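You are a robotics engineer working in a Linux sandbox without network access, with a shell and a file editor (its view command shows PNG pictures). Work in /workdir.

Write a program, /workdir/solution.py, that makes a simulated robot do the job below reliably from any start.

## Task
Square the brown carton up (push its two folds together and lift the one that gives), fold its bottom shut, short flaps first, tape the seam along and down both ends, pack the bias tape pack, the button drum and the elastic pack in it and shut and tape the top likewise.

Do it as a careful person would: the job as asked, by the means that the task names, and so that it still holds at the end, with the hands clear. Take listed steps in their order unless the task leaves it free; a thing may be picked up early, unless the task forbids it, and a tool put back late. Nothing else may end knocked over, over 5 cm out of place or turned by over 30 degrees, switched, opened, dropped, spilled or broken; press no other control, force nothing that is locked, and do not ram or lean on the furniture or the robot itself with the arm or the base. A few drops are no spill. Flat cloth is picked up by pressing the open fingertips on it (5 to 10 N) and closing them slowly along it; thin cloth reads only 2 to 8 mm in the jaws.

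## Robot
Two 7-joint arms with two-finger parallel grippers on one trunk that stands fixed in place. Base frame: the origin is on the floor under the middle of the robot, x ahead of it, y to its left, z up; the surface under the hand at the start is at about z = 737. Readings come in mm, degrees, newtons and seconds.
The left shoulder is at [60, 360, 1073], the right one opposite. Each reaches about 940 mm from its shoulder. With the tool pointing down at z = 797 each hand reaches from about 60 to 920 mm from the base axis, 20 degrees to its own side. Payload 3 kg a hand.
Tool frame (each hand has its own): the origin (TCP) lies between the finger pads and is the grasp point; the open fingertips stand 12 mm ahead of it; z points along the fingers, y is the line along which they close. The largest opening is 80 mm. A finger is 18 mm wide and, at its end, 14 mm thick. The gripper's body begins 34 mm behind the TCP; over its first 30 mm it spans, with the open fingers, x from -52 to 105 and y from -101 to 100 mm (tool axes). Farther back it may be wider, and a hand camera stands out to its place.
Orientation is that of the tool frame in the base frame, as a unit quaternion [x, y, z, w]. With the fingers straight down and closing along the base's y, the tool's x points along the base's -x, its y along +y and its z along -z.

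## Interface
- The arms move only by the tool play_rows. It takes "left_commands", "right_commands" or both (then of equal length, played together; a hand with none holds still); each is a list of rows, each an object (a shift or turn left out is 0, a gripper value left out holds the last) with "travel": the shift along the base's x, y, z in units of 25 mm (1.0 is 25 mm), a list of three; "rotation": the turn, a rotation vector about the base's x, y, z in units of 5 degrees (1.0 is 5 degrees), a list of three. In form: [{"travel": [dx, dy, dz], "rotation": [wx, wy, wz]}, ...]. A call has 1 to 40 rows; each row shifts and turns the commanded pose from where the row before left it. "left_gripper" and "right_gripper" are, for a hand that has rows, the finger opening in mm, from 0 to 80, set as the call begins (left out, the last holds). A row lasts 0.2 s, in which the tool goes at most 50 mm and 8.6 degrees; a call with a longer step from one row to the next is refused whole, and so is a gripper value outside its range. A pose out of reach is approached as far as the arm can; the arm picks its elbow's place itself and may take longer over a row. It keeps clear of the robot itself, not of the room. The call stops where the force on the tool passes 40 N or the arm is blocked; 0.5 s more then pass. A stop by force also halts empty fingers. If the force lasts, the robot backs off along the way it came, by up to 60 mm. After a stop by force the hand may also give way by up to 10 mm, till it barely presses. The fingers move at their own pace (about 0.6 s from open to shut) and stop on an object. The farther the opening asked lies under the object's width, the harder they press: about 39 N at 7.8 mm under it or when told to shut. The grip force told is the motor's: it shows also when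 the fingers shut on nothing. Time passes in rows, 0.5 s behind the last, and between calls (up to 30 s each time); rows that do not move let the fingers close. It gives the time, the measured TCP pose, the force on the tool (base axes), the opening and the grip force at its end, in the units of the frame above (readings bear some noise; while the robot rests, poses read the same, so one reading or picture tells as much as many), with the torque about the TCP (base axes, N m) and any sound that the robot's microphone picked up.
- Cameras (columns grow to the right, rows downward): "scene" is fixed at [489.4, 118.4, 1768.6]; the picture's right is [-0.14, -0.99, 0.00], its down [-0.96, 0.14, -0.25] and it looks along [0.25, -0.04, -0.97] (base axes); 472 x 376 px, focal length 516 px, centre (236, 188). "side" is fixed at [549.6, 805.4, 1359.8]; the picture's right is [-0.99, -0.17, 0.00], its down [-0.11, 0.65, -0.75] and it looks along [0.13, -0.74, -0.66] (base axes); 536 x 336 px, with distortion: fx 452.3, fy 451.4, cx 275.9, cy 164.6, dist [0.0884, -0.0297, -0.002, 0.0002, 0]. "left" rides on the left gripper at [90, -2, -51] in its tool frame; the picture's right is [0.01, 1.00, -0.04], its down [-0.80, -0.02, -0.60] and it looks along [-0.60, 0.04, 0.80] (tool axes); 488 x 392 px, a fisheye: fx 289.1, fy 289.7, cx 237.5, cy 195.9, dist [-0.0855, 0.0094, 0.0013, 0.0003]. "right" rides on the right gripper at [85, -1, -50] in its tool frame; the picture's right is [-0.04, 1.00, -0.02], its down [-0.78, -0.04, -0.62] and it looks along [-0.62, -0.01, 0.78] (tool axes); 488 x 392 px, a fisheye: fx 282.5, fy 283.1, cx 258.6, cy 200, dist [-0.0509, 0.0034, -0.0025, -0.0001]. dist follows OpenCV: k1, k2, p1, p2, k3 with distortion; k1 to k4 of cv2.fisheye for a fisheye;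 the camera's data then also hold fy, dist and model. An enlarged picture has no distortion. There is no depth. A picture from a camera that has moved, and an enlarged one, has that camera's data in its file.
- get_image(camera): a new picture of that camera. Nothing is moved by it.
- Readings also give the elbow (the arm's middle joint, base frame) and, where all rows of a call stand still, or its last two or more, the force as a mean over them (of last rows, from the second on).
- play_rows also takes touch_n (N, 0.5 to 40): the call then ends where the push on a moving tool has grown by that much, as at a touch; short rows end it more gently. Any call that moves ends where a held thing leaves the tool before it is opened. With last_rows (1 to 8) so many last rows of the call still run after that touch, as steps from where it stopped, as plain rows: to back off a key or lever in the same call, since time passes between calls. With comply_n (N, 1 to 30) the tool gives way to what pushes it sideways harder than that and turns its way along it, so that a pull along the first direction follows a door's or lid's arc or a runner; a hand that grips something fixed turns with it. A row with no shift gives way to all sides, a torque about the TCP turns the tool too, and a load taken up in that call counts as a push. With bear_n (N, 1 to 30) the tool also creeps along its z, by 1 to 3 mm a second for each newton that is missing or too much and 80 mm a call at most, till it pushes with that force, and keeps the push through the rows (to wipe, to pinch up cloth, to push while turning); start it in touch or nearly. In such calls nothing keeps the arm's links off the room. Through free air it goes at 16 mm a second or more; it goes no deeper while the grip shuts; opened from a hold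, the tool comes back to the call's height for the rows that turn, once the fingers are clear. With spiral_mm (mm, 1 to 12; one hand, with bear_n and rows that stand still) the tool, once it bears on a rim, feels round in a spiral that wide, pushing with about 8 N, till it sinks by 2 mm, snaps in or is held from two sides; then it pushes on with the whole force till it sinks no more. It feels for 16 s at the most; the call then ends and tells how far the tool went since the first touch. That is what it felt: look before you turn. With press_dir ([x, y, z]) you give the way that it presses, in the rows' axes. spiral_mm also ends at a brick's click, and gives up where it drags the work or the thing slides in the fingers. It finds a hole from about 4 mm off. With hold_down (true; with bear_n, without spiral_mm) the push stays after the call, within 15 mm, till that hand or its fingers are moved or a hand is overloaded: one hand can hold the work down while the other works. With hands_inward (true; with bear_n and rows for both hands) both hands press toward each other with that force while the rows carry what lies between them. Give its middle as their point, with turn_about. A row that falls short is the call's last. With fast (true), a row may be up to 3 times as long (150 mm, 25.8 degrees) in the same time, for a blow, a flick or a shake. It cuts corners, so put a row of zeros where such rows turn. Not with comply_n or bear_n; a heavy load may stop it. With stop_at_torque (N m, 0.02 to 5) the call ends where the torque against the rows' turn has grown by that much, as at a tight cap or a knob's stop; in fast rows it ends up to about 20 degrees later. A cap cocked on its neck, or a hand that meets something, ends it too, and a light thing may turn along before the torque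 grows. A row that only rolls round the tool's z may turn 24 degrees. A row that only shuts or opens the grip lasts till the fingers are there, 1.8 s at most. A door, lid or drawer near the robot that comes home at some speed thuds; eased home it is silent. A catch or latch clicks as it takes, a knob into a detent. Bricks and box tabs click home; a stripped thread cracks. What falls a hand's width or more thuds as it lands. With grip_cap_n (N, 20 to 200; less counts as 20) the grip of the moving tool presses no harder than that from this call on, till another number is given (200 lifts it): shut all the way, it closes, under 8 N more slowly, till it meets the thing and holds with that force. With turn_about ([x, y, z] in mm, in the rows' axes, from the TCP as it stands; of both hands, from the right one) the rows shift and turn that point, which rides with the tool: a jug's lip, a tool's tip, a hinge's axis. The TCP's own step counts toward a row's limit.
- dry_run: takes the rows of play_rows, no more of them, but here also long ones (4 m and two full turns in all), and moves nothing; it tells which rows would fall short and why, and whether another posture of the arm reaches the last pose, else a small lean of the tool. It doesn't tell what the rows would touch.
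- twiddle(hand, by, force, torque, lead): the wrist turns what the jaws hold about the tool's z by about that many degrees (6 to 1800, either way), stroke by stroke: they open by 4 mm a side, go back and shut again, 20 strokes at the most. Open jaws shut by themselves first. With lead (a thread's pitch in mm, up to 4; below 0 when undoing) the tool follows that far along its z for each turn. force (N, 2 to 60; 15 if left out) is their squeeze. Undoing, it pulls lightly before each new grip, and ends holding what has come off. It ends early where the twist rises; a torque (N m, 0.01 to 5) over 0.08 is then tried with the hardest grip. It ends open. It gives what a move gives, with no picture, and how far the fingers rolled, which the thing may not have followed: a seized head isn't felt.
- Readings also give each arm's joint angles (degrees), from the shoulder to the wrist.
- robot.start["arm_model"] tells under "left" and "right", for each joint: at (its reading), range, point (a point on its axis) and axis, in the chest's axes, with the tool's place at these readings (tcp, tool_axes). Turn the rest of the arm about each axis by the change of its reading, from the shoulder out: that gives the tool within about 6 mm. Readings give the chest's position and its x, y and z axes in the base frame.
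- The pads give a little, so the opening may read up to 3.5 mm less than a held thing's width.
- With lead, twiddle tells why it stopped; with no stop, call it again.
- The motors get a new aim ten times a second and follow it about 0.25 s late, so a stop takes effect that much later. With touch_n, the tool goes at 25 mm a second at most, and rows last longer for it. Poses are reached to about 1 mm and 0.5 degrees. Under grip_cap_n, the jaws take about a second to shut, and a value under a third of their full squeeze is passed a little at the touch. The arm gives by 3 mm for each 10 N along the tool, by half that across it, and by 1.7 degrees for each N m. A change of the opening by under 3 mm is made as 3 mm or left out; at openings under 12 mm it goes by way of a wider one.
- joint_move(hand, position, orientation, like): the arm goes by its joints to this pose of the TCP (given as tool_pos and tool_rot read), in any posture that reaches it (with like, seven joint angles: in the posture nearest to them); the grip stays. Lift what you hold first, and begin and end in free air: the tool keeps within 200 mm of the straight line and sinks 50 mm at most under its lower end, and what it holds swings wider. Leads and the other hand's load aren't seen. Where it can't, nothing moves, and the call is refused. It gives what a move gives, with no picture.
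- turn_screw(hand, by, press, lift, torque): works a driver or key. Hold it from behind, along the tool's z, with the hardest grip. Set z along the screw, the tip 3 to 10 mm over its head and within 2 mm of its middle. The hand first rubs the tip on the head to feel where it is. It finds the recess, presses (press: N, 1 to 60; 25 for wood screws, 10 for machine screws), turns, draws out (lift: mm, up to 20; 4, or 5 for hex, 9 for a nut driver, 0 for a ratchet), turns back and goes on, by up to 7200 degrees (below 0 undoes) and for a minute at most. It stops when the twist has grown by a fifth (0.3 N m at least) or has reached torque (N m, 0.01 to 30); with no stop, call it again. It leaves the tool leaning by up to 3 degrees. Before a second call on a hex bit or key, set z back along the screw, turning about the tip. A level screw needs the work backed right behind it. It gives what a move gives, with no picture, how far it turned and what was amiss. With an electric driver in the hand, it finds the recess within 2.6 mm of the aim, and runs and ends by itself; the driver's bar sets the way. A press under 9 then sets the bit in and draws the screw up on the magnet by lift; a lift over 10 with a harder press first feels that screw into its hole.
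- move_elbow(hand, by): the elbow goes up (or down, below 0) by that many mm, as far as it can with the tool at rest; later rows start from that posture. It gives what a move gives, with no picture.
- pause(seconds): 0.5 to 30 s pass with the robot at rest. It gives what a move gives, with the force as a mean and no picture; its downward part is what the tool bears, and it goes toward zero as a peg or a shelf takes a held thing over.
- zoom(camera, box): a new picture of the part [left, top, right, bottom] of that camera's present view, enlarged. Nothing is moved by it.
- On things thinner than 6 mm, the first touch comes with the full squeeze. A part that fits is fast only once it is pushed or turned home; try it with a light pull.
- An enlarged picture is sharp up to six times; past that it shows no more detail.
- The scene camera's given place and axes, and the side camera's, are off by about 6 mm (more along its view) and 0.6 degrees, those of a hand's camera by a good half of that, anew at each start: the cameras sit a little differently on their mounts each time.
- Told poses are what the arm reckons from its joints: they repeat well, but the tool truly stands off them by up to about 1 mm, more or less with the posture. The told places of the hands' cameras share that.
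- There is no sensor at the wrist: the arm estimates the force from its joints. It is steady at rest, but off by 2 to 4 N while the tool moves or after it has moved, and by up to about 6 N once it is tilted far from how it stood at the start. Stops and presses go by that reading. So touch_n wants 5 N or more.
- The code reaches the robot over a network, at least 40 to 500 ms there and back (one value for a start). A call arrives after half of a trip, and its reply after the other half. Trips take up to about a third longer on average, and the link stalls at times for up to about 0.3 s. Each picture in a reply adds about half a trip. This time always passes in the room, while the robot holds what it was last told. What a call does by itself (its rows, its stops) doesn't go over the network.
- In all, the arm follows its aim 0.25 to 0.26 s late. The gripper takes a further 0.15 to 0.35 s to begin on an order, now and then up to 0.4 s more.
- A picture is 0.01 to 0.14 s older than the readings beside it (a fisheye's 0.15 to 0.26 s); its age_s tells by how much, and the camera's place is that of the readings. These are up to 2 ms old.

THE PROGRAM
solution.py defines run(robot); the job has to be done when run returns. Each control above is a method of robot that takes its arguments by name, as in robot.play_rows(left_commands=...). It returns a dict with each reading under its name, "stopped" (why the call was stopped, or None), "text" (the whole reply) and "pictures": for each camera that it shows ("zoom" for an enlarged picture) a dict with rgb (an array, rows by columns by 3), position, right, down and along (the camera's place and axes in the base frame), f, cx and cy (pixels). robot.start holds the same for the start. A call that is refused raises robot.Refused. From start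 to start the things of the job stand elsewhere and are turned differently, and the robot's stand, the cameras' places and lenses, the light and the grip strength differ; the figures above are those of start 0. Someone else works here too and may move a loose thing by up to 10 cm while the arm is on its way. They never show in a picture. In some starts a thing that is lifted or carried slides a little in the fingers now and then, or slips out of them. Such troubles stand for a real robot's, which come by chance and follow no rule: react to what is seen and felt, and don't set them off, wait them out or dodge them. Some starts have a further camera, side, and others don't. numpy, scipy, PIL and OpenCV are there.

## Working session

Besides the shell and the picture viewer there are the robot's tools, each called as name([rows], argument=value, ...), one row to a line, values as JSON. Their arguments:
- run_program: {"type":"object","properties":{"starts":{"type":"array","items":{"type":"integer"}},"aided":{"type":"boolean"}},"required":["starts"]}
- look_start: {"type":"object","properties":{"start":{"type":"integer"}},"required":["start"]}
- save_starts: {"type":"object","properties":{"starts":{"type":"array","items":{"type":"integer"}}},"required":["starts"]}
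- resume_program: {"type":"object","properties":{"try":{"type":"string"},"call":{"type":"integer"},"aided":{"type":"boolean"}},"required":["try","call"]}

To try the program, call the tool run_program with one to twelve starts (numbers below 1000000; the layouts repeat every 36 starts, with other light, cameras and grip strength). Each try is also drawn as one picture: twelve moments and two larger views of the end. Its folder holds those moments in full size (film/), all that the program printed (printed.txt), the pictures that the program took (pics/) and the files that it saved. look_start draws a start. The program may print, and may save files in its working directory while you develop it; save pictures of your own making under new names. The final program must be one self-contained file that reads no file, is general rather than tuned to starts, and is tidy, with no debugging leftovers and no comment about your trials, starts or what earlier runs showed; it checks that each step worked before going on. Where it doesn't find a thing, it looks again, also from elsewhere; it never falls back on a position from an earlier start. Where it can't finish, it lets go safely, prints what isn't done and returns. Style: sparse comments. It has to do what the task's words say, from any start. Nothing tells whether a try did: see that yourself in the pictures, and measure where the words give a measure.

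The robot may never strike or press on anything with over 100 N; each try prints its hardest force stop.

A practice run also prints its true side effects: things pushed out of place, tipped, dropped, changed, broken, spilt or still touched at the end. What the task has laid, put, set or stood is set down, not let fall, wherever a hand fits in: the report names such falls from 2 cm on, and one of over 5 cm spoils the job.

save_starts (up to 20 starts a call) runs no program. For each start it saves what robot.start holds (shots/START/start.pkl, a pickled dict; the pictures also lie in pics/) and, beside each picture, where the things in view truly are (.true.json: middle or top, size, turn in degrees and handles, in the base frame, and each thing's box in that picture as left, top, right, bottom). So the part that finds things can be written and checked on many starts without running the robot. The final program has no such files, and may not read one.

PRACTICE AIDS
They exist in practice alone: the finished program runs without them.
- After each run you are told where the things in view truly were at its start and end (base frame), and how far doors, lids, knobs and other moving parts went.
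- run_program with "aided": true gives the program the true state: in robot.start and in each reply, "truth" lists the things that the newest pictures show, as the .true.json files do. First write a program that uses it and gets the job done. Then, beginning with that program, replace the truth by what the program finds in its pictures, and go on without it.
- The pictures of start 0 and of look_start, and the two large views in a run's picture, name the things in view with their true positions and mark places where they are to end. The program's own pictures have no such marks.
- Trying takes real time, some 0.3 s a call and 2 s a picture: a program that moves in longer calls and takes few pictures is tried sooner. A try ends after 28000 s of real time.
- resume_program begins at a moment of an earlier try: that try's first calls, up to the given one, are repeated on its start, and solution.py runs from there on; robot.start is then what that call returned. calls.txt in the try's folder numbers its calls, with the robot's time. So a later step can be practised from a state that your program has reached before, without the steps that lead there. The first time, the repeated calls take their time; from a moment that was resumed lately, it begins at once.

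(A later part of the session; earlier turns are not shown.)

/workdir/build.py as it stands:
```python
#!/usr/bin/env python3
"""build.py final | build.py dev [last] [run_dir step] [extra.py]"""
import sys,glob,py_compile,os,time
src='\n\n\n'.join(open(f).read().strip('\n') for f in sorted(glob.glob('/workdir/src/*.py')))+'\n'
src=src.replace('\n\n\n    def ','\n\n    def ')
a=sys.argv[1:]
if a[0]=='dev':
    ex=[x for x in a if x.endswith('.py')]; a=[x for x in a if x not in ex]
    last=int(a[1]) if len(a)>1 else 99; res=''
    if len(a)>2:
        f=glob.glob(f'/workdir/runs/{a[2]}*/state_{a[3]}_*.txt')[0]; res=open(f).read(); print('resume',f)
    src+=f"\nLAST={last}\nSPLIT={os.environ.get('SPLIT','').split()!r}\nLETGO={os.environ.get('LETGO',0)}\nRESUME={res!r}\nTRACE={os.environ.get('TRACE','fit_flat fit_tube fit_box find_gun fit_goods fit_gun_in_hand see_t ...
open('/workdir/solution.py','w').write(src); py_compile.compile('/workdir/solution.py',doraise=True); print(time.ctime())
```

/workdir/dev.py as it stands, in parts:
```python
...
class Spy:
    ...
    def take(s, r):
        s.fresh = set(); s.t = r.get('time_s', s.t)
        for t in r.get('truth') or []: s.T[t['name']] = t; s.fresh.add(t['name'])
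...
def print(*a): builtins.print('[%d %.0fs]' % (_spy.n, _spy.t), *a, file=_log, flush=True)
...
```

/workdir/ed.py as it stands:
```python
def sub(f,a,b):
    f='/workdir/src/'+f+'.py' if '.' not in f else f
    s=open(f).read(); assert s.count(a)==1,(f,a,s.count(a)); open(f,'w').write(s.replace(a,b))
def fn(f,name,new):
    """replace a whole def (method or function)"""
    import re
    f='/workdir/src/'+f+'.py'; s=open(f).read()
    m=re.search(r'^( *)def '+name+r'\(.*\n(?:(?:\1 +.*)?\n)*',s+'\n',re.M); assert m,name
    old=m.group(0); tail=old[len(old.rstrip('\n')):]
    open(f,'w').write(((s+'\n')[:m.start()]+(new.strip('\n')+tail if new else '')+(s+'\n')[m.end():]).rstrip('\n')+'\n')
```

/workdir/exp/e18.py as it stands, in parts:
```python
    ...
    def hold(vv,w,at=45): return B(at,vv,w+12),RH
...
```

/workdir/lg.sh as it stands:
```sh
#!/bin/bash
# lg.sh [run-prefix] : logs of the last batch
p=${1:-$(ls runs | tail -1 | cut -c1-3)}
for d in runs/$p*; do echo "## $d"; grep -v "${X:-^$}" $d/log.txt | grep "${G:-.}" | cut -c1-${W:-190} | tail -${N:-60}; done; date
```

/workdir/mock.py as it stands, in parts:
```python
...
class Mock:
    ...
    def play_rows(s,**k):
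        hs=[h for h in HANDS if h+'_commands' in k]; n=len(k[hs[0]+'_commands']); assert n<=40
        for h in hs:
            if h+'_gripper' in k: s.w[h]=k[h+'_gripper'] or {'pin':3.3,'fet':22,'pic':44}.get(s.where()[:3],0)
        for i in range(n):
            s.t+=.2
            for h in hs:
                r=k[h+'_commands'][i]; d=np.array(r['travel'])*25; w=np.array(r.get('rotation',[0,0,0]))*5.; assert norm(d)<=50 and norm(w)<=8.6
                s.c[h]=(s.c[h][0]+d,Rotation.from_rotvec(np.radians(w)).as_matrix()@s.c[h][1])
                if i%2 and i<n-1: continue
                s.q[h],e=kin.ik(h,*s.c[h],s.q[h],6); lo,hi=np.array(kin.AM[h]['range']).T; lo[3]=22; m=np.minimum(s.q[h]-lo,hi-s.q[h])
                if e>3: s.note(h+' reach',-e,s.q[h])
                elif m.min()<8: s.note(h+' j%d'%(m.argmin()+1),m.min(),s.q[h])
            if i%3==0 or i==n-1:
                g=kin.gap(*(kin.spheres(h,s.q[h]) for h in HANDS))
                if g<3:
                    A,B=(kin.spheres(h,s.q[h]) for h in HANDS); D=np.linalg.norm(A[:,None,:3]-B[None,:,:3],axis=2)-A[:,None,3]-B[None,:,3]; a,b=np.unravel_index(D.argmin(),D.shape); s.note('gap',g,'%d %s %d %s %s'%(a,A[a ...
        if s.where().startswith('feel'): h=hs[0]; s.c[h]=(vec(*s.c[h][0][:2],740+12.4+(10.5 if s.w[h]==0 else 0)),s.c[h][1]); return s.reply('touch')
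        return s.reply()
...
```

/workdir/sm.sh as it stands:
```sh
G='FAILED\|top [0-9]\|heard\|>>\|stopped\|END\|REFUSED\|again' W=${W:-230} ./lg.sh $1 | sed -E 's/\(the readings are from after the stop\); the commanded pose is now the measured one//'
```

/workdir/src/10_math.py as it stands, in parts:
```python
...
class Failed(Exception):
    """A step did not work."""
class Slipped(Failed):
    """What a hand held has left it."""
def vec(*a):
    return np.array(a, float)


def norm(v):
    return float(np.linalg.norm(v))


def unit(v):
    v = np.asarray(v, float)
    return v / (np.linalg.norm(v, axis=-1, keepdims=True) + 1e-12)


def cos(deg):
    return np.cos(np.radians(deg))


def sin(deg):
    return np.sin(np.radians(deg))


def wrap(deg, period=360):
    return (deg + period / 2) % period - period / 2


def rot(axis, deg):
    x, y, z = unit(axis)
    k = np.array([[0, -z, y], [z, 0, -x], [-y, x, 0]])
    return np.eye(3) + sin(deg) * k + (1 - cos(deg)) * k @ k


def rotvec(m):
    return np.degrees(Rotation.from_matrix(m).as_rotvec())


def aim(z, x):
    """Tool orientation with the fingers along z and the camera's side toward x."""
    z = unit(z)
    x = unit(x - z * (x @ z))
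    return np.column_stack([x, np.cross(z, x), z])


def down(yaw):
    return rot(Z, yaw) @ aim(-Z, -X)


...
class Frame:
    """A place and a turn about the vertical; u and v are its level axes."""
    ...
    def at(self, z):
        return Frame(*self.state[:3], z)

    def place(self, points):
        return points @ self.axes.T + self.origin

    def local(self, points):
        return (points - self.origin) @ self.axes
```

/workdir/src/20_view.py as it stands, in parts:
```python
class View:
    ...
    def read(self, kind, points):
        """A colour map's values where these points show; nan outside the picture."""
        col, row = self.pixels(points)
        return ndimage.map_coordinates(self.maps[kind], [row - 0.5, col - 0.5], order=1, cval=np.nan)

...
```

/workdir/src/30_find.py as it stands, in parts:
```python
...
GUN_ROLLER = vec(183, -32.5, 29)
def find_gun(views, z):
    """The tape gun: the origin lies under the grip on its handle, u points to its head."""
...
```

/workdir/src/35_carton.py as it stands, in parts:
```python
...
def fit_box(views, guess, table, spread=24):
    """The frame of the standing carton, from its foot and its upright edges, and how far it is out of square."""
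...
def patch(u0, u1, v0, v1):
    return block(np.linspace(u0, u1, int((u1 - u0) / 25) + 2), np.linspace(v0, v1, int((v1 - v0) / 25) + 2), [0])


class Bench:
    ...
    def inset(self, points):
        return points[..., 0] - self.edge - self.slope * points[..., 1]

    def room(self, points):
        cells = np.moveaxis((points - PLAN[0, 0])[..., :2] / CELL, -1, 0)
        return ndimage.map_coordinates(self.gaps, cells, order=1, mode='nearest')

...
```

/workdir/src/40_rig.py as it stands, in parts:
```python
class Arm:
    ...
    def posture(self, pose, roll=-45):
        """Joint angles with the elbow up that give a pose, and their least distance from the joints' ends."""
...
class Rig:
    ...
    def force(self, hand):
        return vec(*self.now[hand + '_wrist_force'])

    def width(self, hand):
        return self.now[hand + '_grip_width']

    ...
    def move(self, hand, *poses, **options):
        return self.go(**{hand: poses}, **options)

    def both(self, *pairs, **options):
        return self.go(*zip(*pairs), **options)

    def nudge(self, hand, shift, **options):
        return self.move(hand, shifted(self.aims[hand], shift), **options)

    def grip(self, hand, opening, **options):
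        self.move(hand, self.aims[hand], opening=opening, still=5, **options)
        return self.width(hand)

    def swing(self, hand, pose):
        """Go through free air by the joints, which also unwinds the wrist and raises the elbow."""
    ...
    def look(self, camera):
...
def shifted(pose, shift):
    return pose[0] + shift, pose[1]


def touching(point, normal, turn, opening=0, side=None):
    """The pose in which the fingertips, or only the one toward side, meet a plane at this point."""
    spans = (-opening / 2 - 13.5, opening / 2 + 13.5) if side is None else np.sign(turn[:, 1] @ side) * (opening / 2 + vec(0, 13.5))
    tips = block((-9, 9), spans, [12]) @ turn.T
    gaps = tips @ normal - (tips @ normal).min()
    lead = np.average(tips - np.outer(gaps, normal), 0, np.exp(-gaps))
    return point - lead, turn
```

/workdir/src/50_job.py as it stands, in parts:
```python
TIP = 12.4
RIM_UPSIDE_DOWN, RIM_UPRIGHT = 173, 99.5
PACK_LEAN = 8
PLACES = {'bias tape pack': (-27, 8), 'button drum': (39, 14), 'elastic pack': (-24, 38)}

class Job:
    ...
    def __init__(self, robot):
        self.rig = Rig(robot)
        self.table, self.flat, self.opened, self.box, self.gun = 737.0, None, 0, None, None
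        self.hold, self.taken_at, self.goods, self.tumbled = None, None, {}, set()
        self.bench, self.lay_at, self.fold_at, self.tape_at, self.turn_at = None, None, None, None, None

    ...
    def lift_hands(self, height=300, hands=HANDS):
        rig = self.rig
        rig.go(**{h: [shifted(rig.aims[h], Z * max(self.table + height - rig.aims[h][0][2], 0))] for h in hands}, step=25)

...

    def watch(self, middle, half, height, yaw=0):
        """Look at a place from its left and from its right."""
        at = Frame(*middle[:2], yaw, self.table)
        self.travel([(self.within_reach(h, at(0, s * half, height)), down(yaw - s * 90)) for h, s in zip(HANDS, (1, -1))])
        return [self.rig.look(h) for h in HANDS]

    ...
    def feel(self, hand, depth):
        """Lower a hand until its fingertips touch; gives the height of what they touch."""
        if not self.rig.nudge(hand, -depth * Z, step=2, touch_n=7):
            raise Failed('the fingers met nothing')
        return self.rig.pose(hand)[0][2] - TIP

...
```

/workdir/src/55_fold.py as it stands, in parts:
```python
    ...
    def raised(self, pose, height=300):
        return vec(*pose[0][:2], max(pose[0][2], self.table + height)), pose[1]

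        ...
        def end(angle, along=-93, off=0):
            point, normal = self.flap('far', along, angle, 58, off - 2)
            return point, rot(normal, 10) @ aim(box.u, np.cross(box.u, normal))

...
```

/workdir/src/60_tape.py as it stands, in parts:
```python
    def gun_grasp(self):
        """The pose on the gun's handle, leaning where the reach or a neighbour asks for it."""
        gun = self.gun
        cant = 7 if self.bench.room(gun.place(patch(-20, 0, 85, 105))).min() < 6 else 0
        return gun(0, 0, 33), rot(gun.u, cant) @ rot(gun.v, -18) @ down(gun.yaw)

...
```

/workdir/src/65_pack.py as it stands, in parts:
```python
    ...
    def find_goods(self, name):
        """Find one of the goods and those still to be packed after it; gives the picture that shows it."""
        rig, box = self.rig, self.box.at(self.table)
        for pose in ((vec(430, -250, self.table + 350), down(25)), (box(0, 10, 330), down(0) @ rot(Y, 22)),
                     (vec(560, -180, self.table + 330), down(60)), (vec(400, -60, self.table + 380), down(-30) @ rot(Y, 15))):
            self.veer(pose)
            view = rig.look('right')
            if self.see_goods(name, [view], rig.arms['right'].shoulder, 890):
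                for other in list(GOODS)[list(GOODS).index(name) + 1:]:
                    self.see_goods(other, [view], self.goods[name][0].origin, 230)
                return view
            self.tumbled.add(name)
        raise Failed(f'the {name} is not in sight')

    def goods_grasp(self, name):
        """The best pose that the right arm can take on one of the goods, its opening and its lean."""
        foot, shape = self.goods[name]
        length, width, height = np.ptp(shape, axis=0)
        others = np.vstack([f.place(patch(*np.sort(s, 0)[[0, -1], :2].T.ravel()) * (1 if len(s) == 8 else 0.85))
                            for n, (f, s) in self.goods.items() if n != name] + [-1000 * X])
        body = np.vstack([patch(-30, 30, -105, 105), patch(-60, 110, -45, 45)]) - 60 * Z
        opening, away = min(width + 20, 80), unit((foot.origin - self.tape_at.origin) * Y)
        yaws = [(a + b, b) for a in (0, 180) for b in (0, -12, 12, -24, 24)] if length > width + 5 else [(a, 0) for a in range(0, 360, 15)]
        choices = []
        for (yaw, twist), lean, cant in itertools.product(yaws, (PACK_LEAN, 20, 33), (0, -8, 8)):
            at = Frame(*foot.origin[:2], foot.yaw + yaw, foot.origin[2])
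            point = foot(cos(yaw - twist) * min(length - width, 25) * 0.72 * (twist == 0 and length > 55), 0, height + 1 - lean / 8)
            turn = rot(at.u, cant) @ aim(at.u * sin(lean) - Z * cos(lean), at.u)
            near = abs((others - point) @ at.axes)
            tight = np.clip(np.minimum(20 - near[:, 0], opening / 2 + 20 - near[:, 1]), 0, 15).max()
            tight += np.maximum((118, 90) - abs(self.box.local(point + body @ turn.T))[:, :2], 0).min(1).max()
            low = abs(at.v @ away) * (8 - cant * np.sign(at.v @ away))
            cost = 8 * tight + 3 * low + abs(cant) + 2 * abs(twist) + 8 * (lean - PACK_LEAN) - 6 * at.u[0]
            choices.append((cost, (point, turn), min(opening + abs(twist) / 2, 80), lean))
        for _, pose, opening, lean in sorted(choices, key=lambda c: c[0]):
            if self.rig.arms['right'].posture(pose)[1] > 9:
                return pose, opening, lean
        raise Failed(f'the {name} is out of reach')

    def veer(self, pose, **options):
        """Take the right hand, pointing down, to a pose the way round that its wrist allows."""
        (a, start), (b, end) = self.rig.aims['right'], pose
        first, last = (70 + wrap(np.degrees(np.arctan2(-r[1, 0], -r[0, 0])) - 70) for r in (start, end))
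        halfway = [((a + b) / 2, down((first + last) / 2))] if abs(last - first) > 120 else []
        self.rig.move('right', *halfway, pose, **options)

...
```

```bash
cd /workdir && python3 - <<'E'
from ed import *
s=open('/workdir/src/65_pack.py').read()
s=s.replace("self.veer(","self.veer('right', ")
open('/workdir/src/65_pack.py','w').write(s)
fn('65_pack','veer','')
sub('50_job',"    def watch(self",'''    def veer(self, hand, pose, **options):
        """Take a hand, pointing down, to a pose the way round that its wrist allows."""
        (a, start), (b, end), middle = self.rig.aims[hand], pose, {'left': -50, 'right': 70}[hand]
        first, last = (middle + wrap(np.degrees(np.arctan2(-r[1, 0], -r[0, 0])) - middle) for r in (start, end))
        halfway = [((a + b) / 2, rot(Z, (last - first) / 2) @ start)] if abs(last - first) > 120 else []
        self.rig.move(hand, *halfway, pose, **options)

    def intrusion(self, pose):
        """How far a hand that is low over the table would reach into the standing carton."""
        return np.maximum((124, 92) - abs(self.box.local(pose[0] + BODY @ pose[1].T))[:, :2], 0).min(1).max()

    def watch(self''')
sub('50_job',"PACK_LEAN = 8\n","BODY = np.vstack([patch(-30, 30, -105, 105), patch(-60, 110, -45, 45)]) - 60 * Z\nPACK_LEAN = 8\n")
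sub('65_pack',"        body = np.vstack([patch(-30, 30, -105, 105), patch(-60, 110, -45, 45)]) - 60 * Z\n","")
sub('65_pack',"""0, 15).max()
            tight += np.maximum((118, 90) - abs(self.box.local(point + body @ turn.T))[:, :2], 0).min(1).max()
""","""0, 15).max() + self.intrusion((point, turn))
""")
sub('50_job',"self.hold, self.taken_at, self.goods, self.tumbled = None, None, {}, set()","self.gun_home, self.hold, self.laid = None, None, set()\n        self.taken_at, self.goods, self.tumbled = None, {}, set()")
fn('50_job','retry','')
open('/workdir/src/60_tape.py','w').write('''    def gun_grasp(self, gun):
        """The pose on the gun's handle, leaning sideways where a neighbour asks for it."""
        left, right = (self.bench.room(gun.place(patch(-20, 0, v, v + 20))).min() < 6 for v in (85, -105))
        return gun(0, 0, 33), rot(gun.u, 7 * left - 7 * right) @ rot(gun.v, -18) @ down(gun.yaw)

    def look_for_gun(self):
        rig = self.rig
        self.lift_hands(330, ['left'])
        for x, y, yaw in ((430, 250, 0), (520, 420, -70), (600, 250, -20), (400, 420, -30)):
            rig.swing('left', (vec(x, self.tape_at.origin[1] + y, self.table + 380), down(yaw) @ rot(Y, 15)))
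            found = find_gun([rig.look('left')], self.table) or find_gun([rig.look('scene')], self.table)
            if found:
                return found
        raise Failed('the tape gun is not in sight')

    def drag_gun(self, twist):
        """Slide the gun under two fingertips into the open."""
        rig, hub = self.rig, self.gun(76, 26, 57 + TIP)
        way = (self.gun_home(40, 0, 0) - hub) * (1, 1, 0)
        poses = [(hub, down(yaw) @ rot(Y, lean)) for yaw in range(-180, 100, 15) for lean in (0, -25, 25)]
        poses.sort(key=lambda p: 9 * self.intrusion(p) + norm(rotvec(p[1] @ down(0).T)))
        pose = next((p for p in poses if rig.arms['left'].posture(p)[1] > 8), None)
        if pose is None:
            raise Failed('the tape gun is out of reach')
        self.veer('left', self.raised(pose, 260), opening=50)
        rig.move('left', shifted(pose, Z * 45), step=25, still=1)
        top = vec(*hub[:2], self.feel('left', 55) + TIP - 4)
        rig.move('left', (top, pose[1]), step=2)
        rig.move('left', (top + unit(way) * min(norm(way), 130), rot(Z, twist) @ pose[1]), step=10, turn=4)
        self.lift_hands(260, ['left'])

    def fetch_gun(self):
        rig = self.rig
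        for _ in range(8):
            self.gun = self.gun or self.look_for_gun()
            pose = self.gun_grasp(self.gun)
            awkward = rig.arms['left'].posture(pose)[1] < 5
            if self.gun_home and (awkward or self.intrusion(pose)):
                self.drag_gun(40 * awkward)
                self.gun = None
                continue
            self.veer('left', self.raised(pose, rig.aims['left'][0][2] - self.table), opening=56)
            rig.move('left', shifted(pose, Z * 130))
            before, self.gun = self.gun, find_gun([rig.look('left')], self.table)
            if self.gun and norm(before.origin - self.gun.origin) < 20 and self.grip_gun():
                return
        raise Failed('the tape gun could not be picked up')

    def grip_gun(self):
        rig, pose = self.rig, self.gun_grasp(self.gun)
        rig.move('left', shifted(pose, Z * 45), step=25, still=1)
        if not rig.move('left', pose, step=5, touch_n=12):
            rig.grip('left', 30)
            rig.nudge('left', self.gun.u * 18, step=4)
            if 17 < rig.grip('left', 0, grip_cap_n=200) < 27:
                self.gun_home, self.hold = self.gun_home or self.gun, (vec(12, 0, 33), rot(Y, -17) @ down(0))
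            else:
                rig.grip('left', 56)
        rig.move('left', shifted(pose, Z * 100), step=20)
        return self.hold is not None

    def over_gun_home(self, height):
        return shifted(self.gun_grasp(self.gun_home), self.gun_home.u * 12 + Z * height)

    def return_gun(self):
        rig = self.rig
        rig.move('left', self.over_gun_home(100), self.over_gun_home(25), step=25, turn=6, still=1)
        rig.move('left', self.over_gun_home(-4), step=3, touch_n=9)
        if rig.width('left') < 15:
            raise Slipped('the hand is empty')
        rig.grip('left', 56)
        self.gun, self.hold = self.gun_home, None
        self.lift_hands(hands=['left'])

    def roller(self, u, w, steep, v=0):
        """The left hand's pose that puts the gun's roller at this place, with the gun pointing down so steeply."""
        ahead = -self.box.u * cos(steep) - Z * sin(steep)
        gun = np.column_stack([ahead, np.cross(self.box.v, ahead), self.box.v])
        return self.box(u, v, w) + gun @ (self.hold[0] - GUN_ROLLER), gun @ self.hold[1]

    def roll(self, *places, stretch=None, **options):
        """Lead the roller through these places; tells whether tape has been heard to unwind on this stretch."""
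        self.rig.heard = ''
        self.rig.move('left', *(self.roller(*p) for p in places), **options)
        if self.rig.width('left') < 15:
            raise Slipped('the hand is empty')
        if stretch and 'rip' in self.rig.heard:
            self.laid.add(stretch)
        return stretch in self.laid

    def beside_seam(self, height):
        return touching(self.box(30, -56, 6 + height), Z, aim(self.box.v * sin(35) - Z * cos(35), -self.box.v))

    def tape_wall(self, side, heights, depths, steep, step):
        """Roll along an end wall bit by bit, and press again, deeper, where the tape is not heard to take."""
        for w in heights:
            run_up = []
            for depth in depths:
                if self.roll(*run_up, (side * depth, w, steep), stretch=(side, w), step=step, still=2):
                    break
                run_up = [(side * 140, w, steep)] * 2
        if sum((side, w) in self.laid for w in heights) < 2:
            raise Failed('the tape does not take on an end of the carton')

    def tape_near_end(self):
        self.roll((-160, 45, 88), (-150, -14, 92), (-142, -39, 92), step=20)
        self.tape_wall(-1, (-39, -22, -3), (113, 106, 99), 92, 43)
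        self.roll((-124, 4, 92), (-122, 28, 92), step=6)

    def tape_seam(self):
        rig, roll = self.rig, self.roll
        roll((-107, 32, 94), step=20, still=2)
        free = rig.force('left')[2]
        for w in range(16, 0, -3):
            roll((-107, w, 94), step=4, still=2)
            if rig.force('left')[2] > free + 7:
                break
        rise = rig.pose('left')[0][2] - rig.aims['left'][0][2]
        self.hold = self.hold[0] - X * (w + rise - 16.5), self.hold[1]
        if not roll((-50, 12, 94), stretch='start', step=6):
            raise Failed('the tape does not take on the seam')
        rig.nudge('right', Z * 25, step=15)
        rig.move('right', self.beside_seam(14))
        rig.move('right', self.beside_seam(-6), step=3)
        if not all([roll((u, 12, steep), stretch=u, step=8, turn=5) for u, steep in ((5, 94), (55, 93), (105, 90))]):
            raise Failed('the tape does not run along the seam')

    def tape_far_end(self):
        """Push the carton nearer with the roller, so that the gun has room to lie low, and roll down the far end."""
        rig, roll = self.rig, self.roll
        roll((110, 17, 80), (112, 19, 40), (133, 19, 37), (138, -4, 37), (138, -20, 37), step=8, turn=5)
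        rig.move('right', self.beside_seam(18), step=10)
        way = min(self.box.origin[0] - 385, self.bench.inset(self.box.origin) - 65) / self.box.u[0]
        self.box = Frame(*self.box(-max(way, 0), 0, 0)[:2], *self.box.state[2:])
        rig.both((self.roller(125, -20, 37), self.beside_seam(18)), step=6)
        rig.move('right', self.beside_seam(-6), step=3)
        roll((138, -10, 37), (138, -2, 24), step=10, turn=5, still=1)
        low = np.clip(24 - (rig.arms['left'].high[6] - rig.now['left_joint angles'][6]), 12, 24)
        roll((136, 0, low), turn=5)
        self.tape_wall(1, (0, -18, -37), (116, 112, 108), low, 7)
        roll((116, -42, low), (138, -42, low), step=5)

    def cut_tape(self):
        self.roll((175, -50, 45), (240, -50, 85), step=12, turn=6)

    def run_gun(self, stages):
        """Fetch the gun, straighten it against the carton's side, work off the stages and lay it down again."""
        rig, roll = self.rig, self.roll
        if stages:
            rig.swing('left', (self.box.at(self.table)(0, 215, 240), down(self.box.yaw - 90)))
            self.box = fit_box([rig.look('left')], self.box, self.table, 48)[0] or self.box
        self.fetch_gun()
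        if norm(self.gun.origin - self.gun_home.origin) > 60:
            self.lift_hands(self.box.origin[2] - self.table + 60, ['left'])
            self.veer('left', self.raised(self.over_gun_home(0), rig.aims['left'][0][2] - self.table), step=25, turn=6)
        if stages:
            roll((90, -55, 90, 225), step=25, turn=6)
            roll((20, -55, 90, 150), (20, -55, 90, 109), step=12)
            roll((20, -55, 90, 125), (-40, 45, 90, 125), step=20)
            while stages:
                stages[0]()
                del stages[0]
            roll((175, -50, 45), (240, -50, 85), step=12, turn=6)
            roll((250, -50, 90, 225), step=25)
        self.return_gun()

    def tape(self):
        rig, stages = self.rig, [self.tape_near_end, self.tape_seam, self.tape_far_end]
        self.laid = set()
        rig.move('left', self.raised(shifted(rig.aims['left'], self.box.v * 120), 280))
        for _ in range(4):
            try:
                self.run_gun(stages)
                break
            except Slipped:
                print('The tape gun slipped from the fingers.')
                self.gun, self.hold = None, None
                rig.grip('left', 56)
                self.lift_hands(330, ['left'])
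        else:
            raise Failed('the tape gun keeps slipping')
        rig.nudge('right', Z * 30, step=15)
        rig.move('right', self.raised(shifted(rig.aims['right'], -self.box.v * 150)))
''')
fn('60_tape','cut_tape','')
E
sed -i "s/{'pin':3.3,'fet':22,'pic':44}/{'pin':3.3,'gri':22,'pic':44}/" mock.py; python3 mock.py "[((485,60,-90),(490,100),(550,100))]"; ./build.py dev
```

```text
## (485, 60, -90) (490, 100) (550, 100) t 716 calls 265
   tape:1142 left j4 6 [ 25. -37. -17. 168.  36.  31.  -3.]
   tape_far_end:1106 left j7 4 [-10.  42.  14.  80.  74.  79. 115.]
   tape_far_end:1110 left j7 7 [ -9.  45.  13.  80.  74.  79. 112.]
   tape_far_end:1114 left j7 2 [ -9.  31.  14. 109.  83.  81. 117.]
   tape_wall:1074 left j7 2 [ -9.  31.  14. 110.  83.  81. 117.]
   tape_far_end:1116 left j7 5 [ -8.  36.  12. 107.  83.  81. 114.]
Mon Jan  4 15:02:15 2027
```

run_program(starts=[41,50], aided=true)

```text
start 41: the program ran to its end; ended at 544 s after 260 calls; force stops 0; side effects: none; picture: runs/078_start41/film.png
truly, at the start (base frame, mm): brown carton middle [665.0, 221.0, 743.0], turned -74.0 degrees; bias tape pack middle [756.0, -217.0, 767.0], turned -15.0 degrees; brown carton inside top [622.0, 208.0, 819.0], turned -74.0 degrees; button drum middle [733.0, -135.0, 766.0], turned -81.0 degrees; elastic pack middle [833.0, -148.0, 766.0], turned 102.0 degrees; brown carton left bottom flap middle [574.0, 231.0, 749.0], turned to 0.0 degrees (shut 90.0, open 0.0); brown carton front bottom flap middle [580.0, 196.0, 743.0], turned to 0.0 degrees (shut 90.0, open 0.0); brown carton left wall middle [655.0, 254.0, 749.0], turned to 2.0 degrees (shut 90.0, open 0.0); order board middle [777.0, -177.0, 746.0], turned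 -89.0 degrees; brown carton right bottom flap middle [634.0, 19.0, 745.0], turned to -0.0 degrees (shut 90.0, open 0.0); brown carton back bottom flap middle [621.0, 52.0, 752.0], turned to 0.0 degrees (shut 90.0, open 0.0); brown carton left top flap middle [737.0, 278.0, 749.0], turned to 0.0 degrees (shut 90.0, open 0.0)
truly, at the end (base frame, mm): brown carton middle [402.0, 95.0, 793.0], turned 90.0 degrees; bias tape pack middle [454.0, 98.0, 760.0], turned -1.0 degrees; brown carton inside top [479.0, 95.0, 749.0], turned 90.0 degrees; button drum middle [517.0, 96.0, 759.0], turned 9.0 degrees; elastic pack middle [833.0, -148.0, 766.0], turned 102.0 degrees; order board middle [777.0, -177.0, 746.0], turned -89.0 degrees; brown carton right top flap middle [479.0, 210.0, 878.0], turned to 0.0 degrees (shut 90.0, open 0.0); brown carton right wall middle [479.0, 210.0, 793.0], turned to 87.5 degrees (shut 90.0, open 0.0); brown carton front top flap middle [402.0, 95.0, 882.0], turned to 0.3 degrees (shut 90.0, open 0.0); small yellow t-shirt middle [915.0, -413.0, 794.0], its own corners (two of the hem, then the upper outer ends) [[911.0, -492.0, 764.0], [911.0, -420.0, 764.0], [1019.0, -376.0, 763.0], [833.0, -458.0, 763.0]], the middle of its top edge [948.0, -332.0, 767.0], 21% lying open; brown carton back top flap middle [590.0, 101.0, 861.0], turned to -63.9 degrees (shut 90.0, open 0.0); dark willow basket middle [924.0, -417.0, 781.0], turned -7.0 degrees; brown carton right bottom flap middle [481.0, 172.0, 746.0], turned to 89.7 degrees (shut 90.0, open 0.0); brown carton back wall middle [556.0, 102.0, 793.0], turned to 92.5 degrees (shut 90.0, open 0.0); brown carton left top flap middle [479.0, -13.0, 878.0], turned to 0.0 degrees (shut 90.0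, open 0.0); brown carton back bottom flap middle [517.0, 102.0, 743.0], turned to 90.0 degrees (shut 90.0, open 0.0)
truly, parts that move: brown carton left bottom flap turns from 90 (shut) to 0 (open) degrees: 0 at the start, 0 to 99.8 on the way, 89.7 at the end; brown carton front bottom flap turns from 90 (shut) to 0 (open) degrees: 0 at the start, -0.3 to 90.3 on the way, 90 at the end; brown carton left wall turns from 90 (shut) to 0 (open) degrees: 2 at the start, 2 to 90.9 on the way, 87.5 at the end; brown carton right bottom flap turns from 90 (shut) to 0 (open) degrees: -0 at the start, -0 to 90.5 on the way, 89.7 at the end; brown carton back bottom flap turns from 90 (shut) to 0 (open) degrees: 0 at the start, -0.1 to 90.3 on the way, 90 at the end; brown carton left top flap turns from 90 (shut) to 0 (open) degrees: 0 at the start, 0 to 0 on the way, 0 at the end; brown carton back wall turns from 90 (shut) to 0 (open) degrees: 178 at the start, 89.1 to 178 on the way, 92.5 at the end; brown carton front top flap turns from 90 (shut) to 0 (open) degrees: 0 at the start, -1.8 to 3.8 on the way, 0.3 at the end

start 50: the program ran to its end; ended at 202 s after 95 calls; force stops 0; side effects: post carton back bottom is still touched; post carton front bottom is still touched; picture: runs/078_start50/film.png
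truly, at the start (base frame, mm): brown carton middle [557.0, 169.0, 744.0], turned -135.0 degrees; bias tape pack middle [639.0, -140.0, 767.0], turned -154.0 degrees; brown carton inside top [526.0, 200.0, 820.0], turned -135.0 degrees; button drum middle [680.0, -214.0, 767.0], turned -156.0 degrees; elastic pack middle [572.0, -218.0, 766.0], turned -69.0 degrees; brown carton left wall middle [582.0, 194.0, 750.0], turned to 2.0 degrees (shut 90.0, open 0.0); brown carton left bottom flap middle [522.0, 254.0, 750.0], turned to 0.0 degrees (shut 90.0, open 0.0); brown carton left top flap middle [642.0, 133.0, 750.0], turned to 0.0 degrees (shut 90.0, open 0.0); brown carton front bottom flap middle [494.0, 232.0, 744.0], turned to 0.0 degrees (shut 90.0, open 0.0); brown carton front top flap middle [620.0, 106.0, 744.0], turned to 0.0 degrees (shut 90.0, open 0.0); red tape gun middle [619.0, 475.0, 771.0], turned 0.0 degrees; order board middle [636.0, -179.0, 747.0], turned 83.0 degrees; carton leaflet middle [914.0, 172.0, 874.0], turned -97.0 degrees; brown carton back wall middle [451.0, 63.0, 753.0], turned to 178.0 degrees (shut 90.0, open 0.0); brown carton back top flap middle [514.0, 0.0, 753.0], turned to 0.0 degrees (shut 90.0, open 0.0); brown carton back bottom flap middle [388.0, 126.0, 753.0], turned to 0.0 degrees (shut 90.0, open 0.0)
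truly, at the end (base frame, mm): brown carton middle [583.0, 55.0, 868.0], turned 27.0 degrees; bias tape pack middle [639.0, -140.0, 767.0], turned -154.0 degrees; brown carton inside top [549.0, 124.0, 913.0], turned 27.0 degrees; button drum middle [680.0, -214.0, 767.0], turned -156.0 degrees; elastic pack middle [572.0, -218.0, 766.0], turned -69.0 degrees; brown carton left bottom flap middle [485.0, 90.0, 915.0], turned to 90.0 degrees (shut 90.0, open 0.0); brown carton front bottom flap middle [568.0, 84.0, 938.0], turned to 59.6 degrees (shut 90.0, open 0.0); brown carton right bottom flap middle [616.0, 159.0, 915.0], turned to 90.0 degrees (shut 90.0, open 0.0); brown carton left wall middle [451.0, 74.0, 868.0], turned to 88.2 degrees (shut 90.0, open 0.0); brown carton back bottom flap middle [535.0, 160.0, 919.0], turned to 90.3 degrees (shut 90.0, open 0.0); brown carton right wall middle [650.0, 175.0, 868.0], turned to 88.2 degrees (shut 90.0, open 0.0); brown carton back wall middle [518.0, 194.0, 868.0], turned to 91.8 degrees (shut 90.0, open 0.0); brown carton left top flap middle [451.0, 74.0, 783.0], turned to -0.0 degrees (shut 90.0, open 0.0); brown carton front top flap middle [583.0, 55.0, 779.0], turned to 0.4 degrees (shut 90.0, open 0.0); brown carton right top flap middle [651.0, 175.0, 783.0], turned to -0.1 degrees (shut 90.0, open 0.0); brown carton back top flap middle [518.0, 193.0, 779.0], turned to 1.3 degrees (shut 90.0, open 0.0)
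truly, parts that move: brown carton left wall turns from 90 (shut) to 0 (open) degrees: 2 at the start, 2 to 91.3 on the way, 88.2 at the end; brown carton left bottom flap turns from 90 (shut) to 0 (open) degrees: 0 at the start, 0 to 99.7 on the way, 90 at the end; brown carton left top flap turns from 90 (shut) to 0 (open) degrees: 0 at the start, 0 to 0 on the way, -0 at the end; brown carton front bottom flap turns from 90 (shut) to 0 (open) degrees: 0 at the start, -0.2 to 59.6 on the way, 59.6 at the end; brown carton front top flap turns from 90 (shut) to 0 (open) degrees: 0 at the start, -0.2 to 3.6 on the way, 0.4 at the end; brown carton back wall turns from 90 (shut) to 0 (open) degrees: 178 at the start, 88.7 to 178 on the way, 91.8 at the end; brown carton back top flap turns from 90 (shut) to 0 (open) degrees: 0 at the start, -1 to 1.5 on the way, 1.3 at the end; brown carton back bottom flap turns from 90 (shut) to 0 (open) degrees: 0 at the start, -0.5 to 90.3 on the way, 90.3 at the end
```

```bash
cd /workdir && ./sm.sh
```

```text
## runs/078_start41
[231 504s] Packing the elastic pack stopped: the elastic pack is no longer there
[243 522s] Packing the elastic pack stopped: the elastic pack is no longer there
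[256 542s] >> veer right hand out of reach, approached as far as the arm can: row 6 (row 6: the arm is stretched; short by 3.0 mm and 8.0 degrees)
[256 542s] Packing the elastic pack stopped: a pose is out of reach
[257 544s] >> lift_hands right hand out of reach, approached as far as the arm can: row 3 (row 3: the arm is stretched; short by 23.0 mm and 0.0 degrees)
[257 544s] FAILED 11 pack the elastic pack Failed('a pose is out of reach') W88 B[? ? 90 90] T[0 0 0 -64] box 479,98,793 y90 t90 go:490 < _split:1359 < lift_hands:591 < put_back:1235 < pack:1250 < <lambda>:583
## runs/078_start50
[92 201s] FAILED 5 fold the long bottom flaps Failed('the long flaps do not lie flat') W88 B[90 90 59 90] T[-0 -0 0 1] box 550,124,868 y27 t90 fold_long_flaps:908 < <lambda>:579
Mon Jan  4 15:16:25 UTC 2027
```

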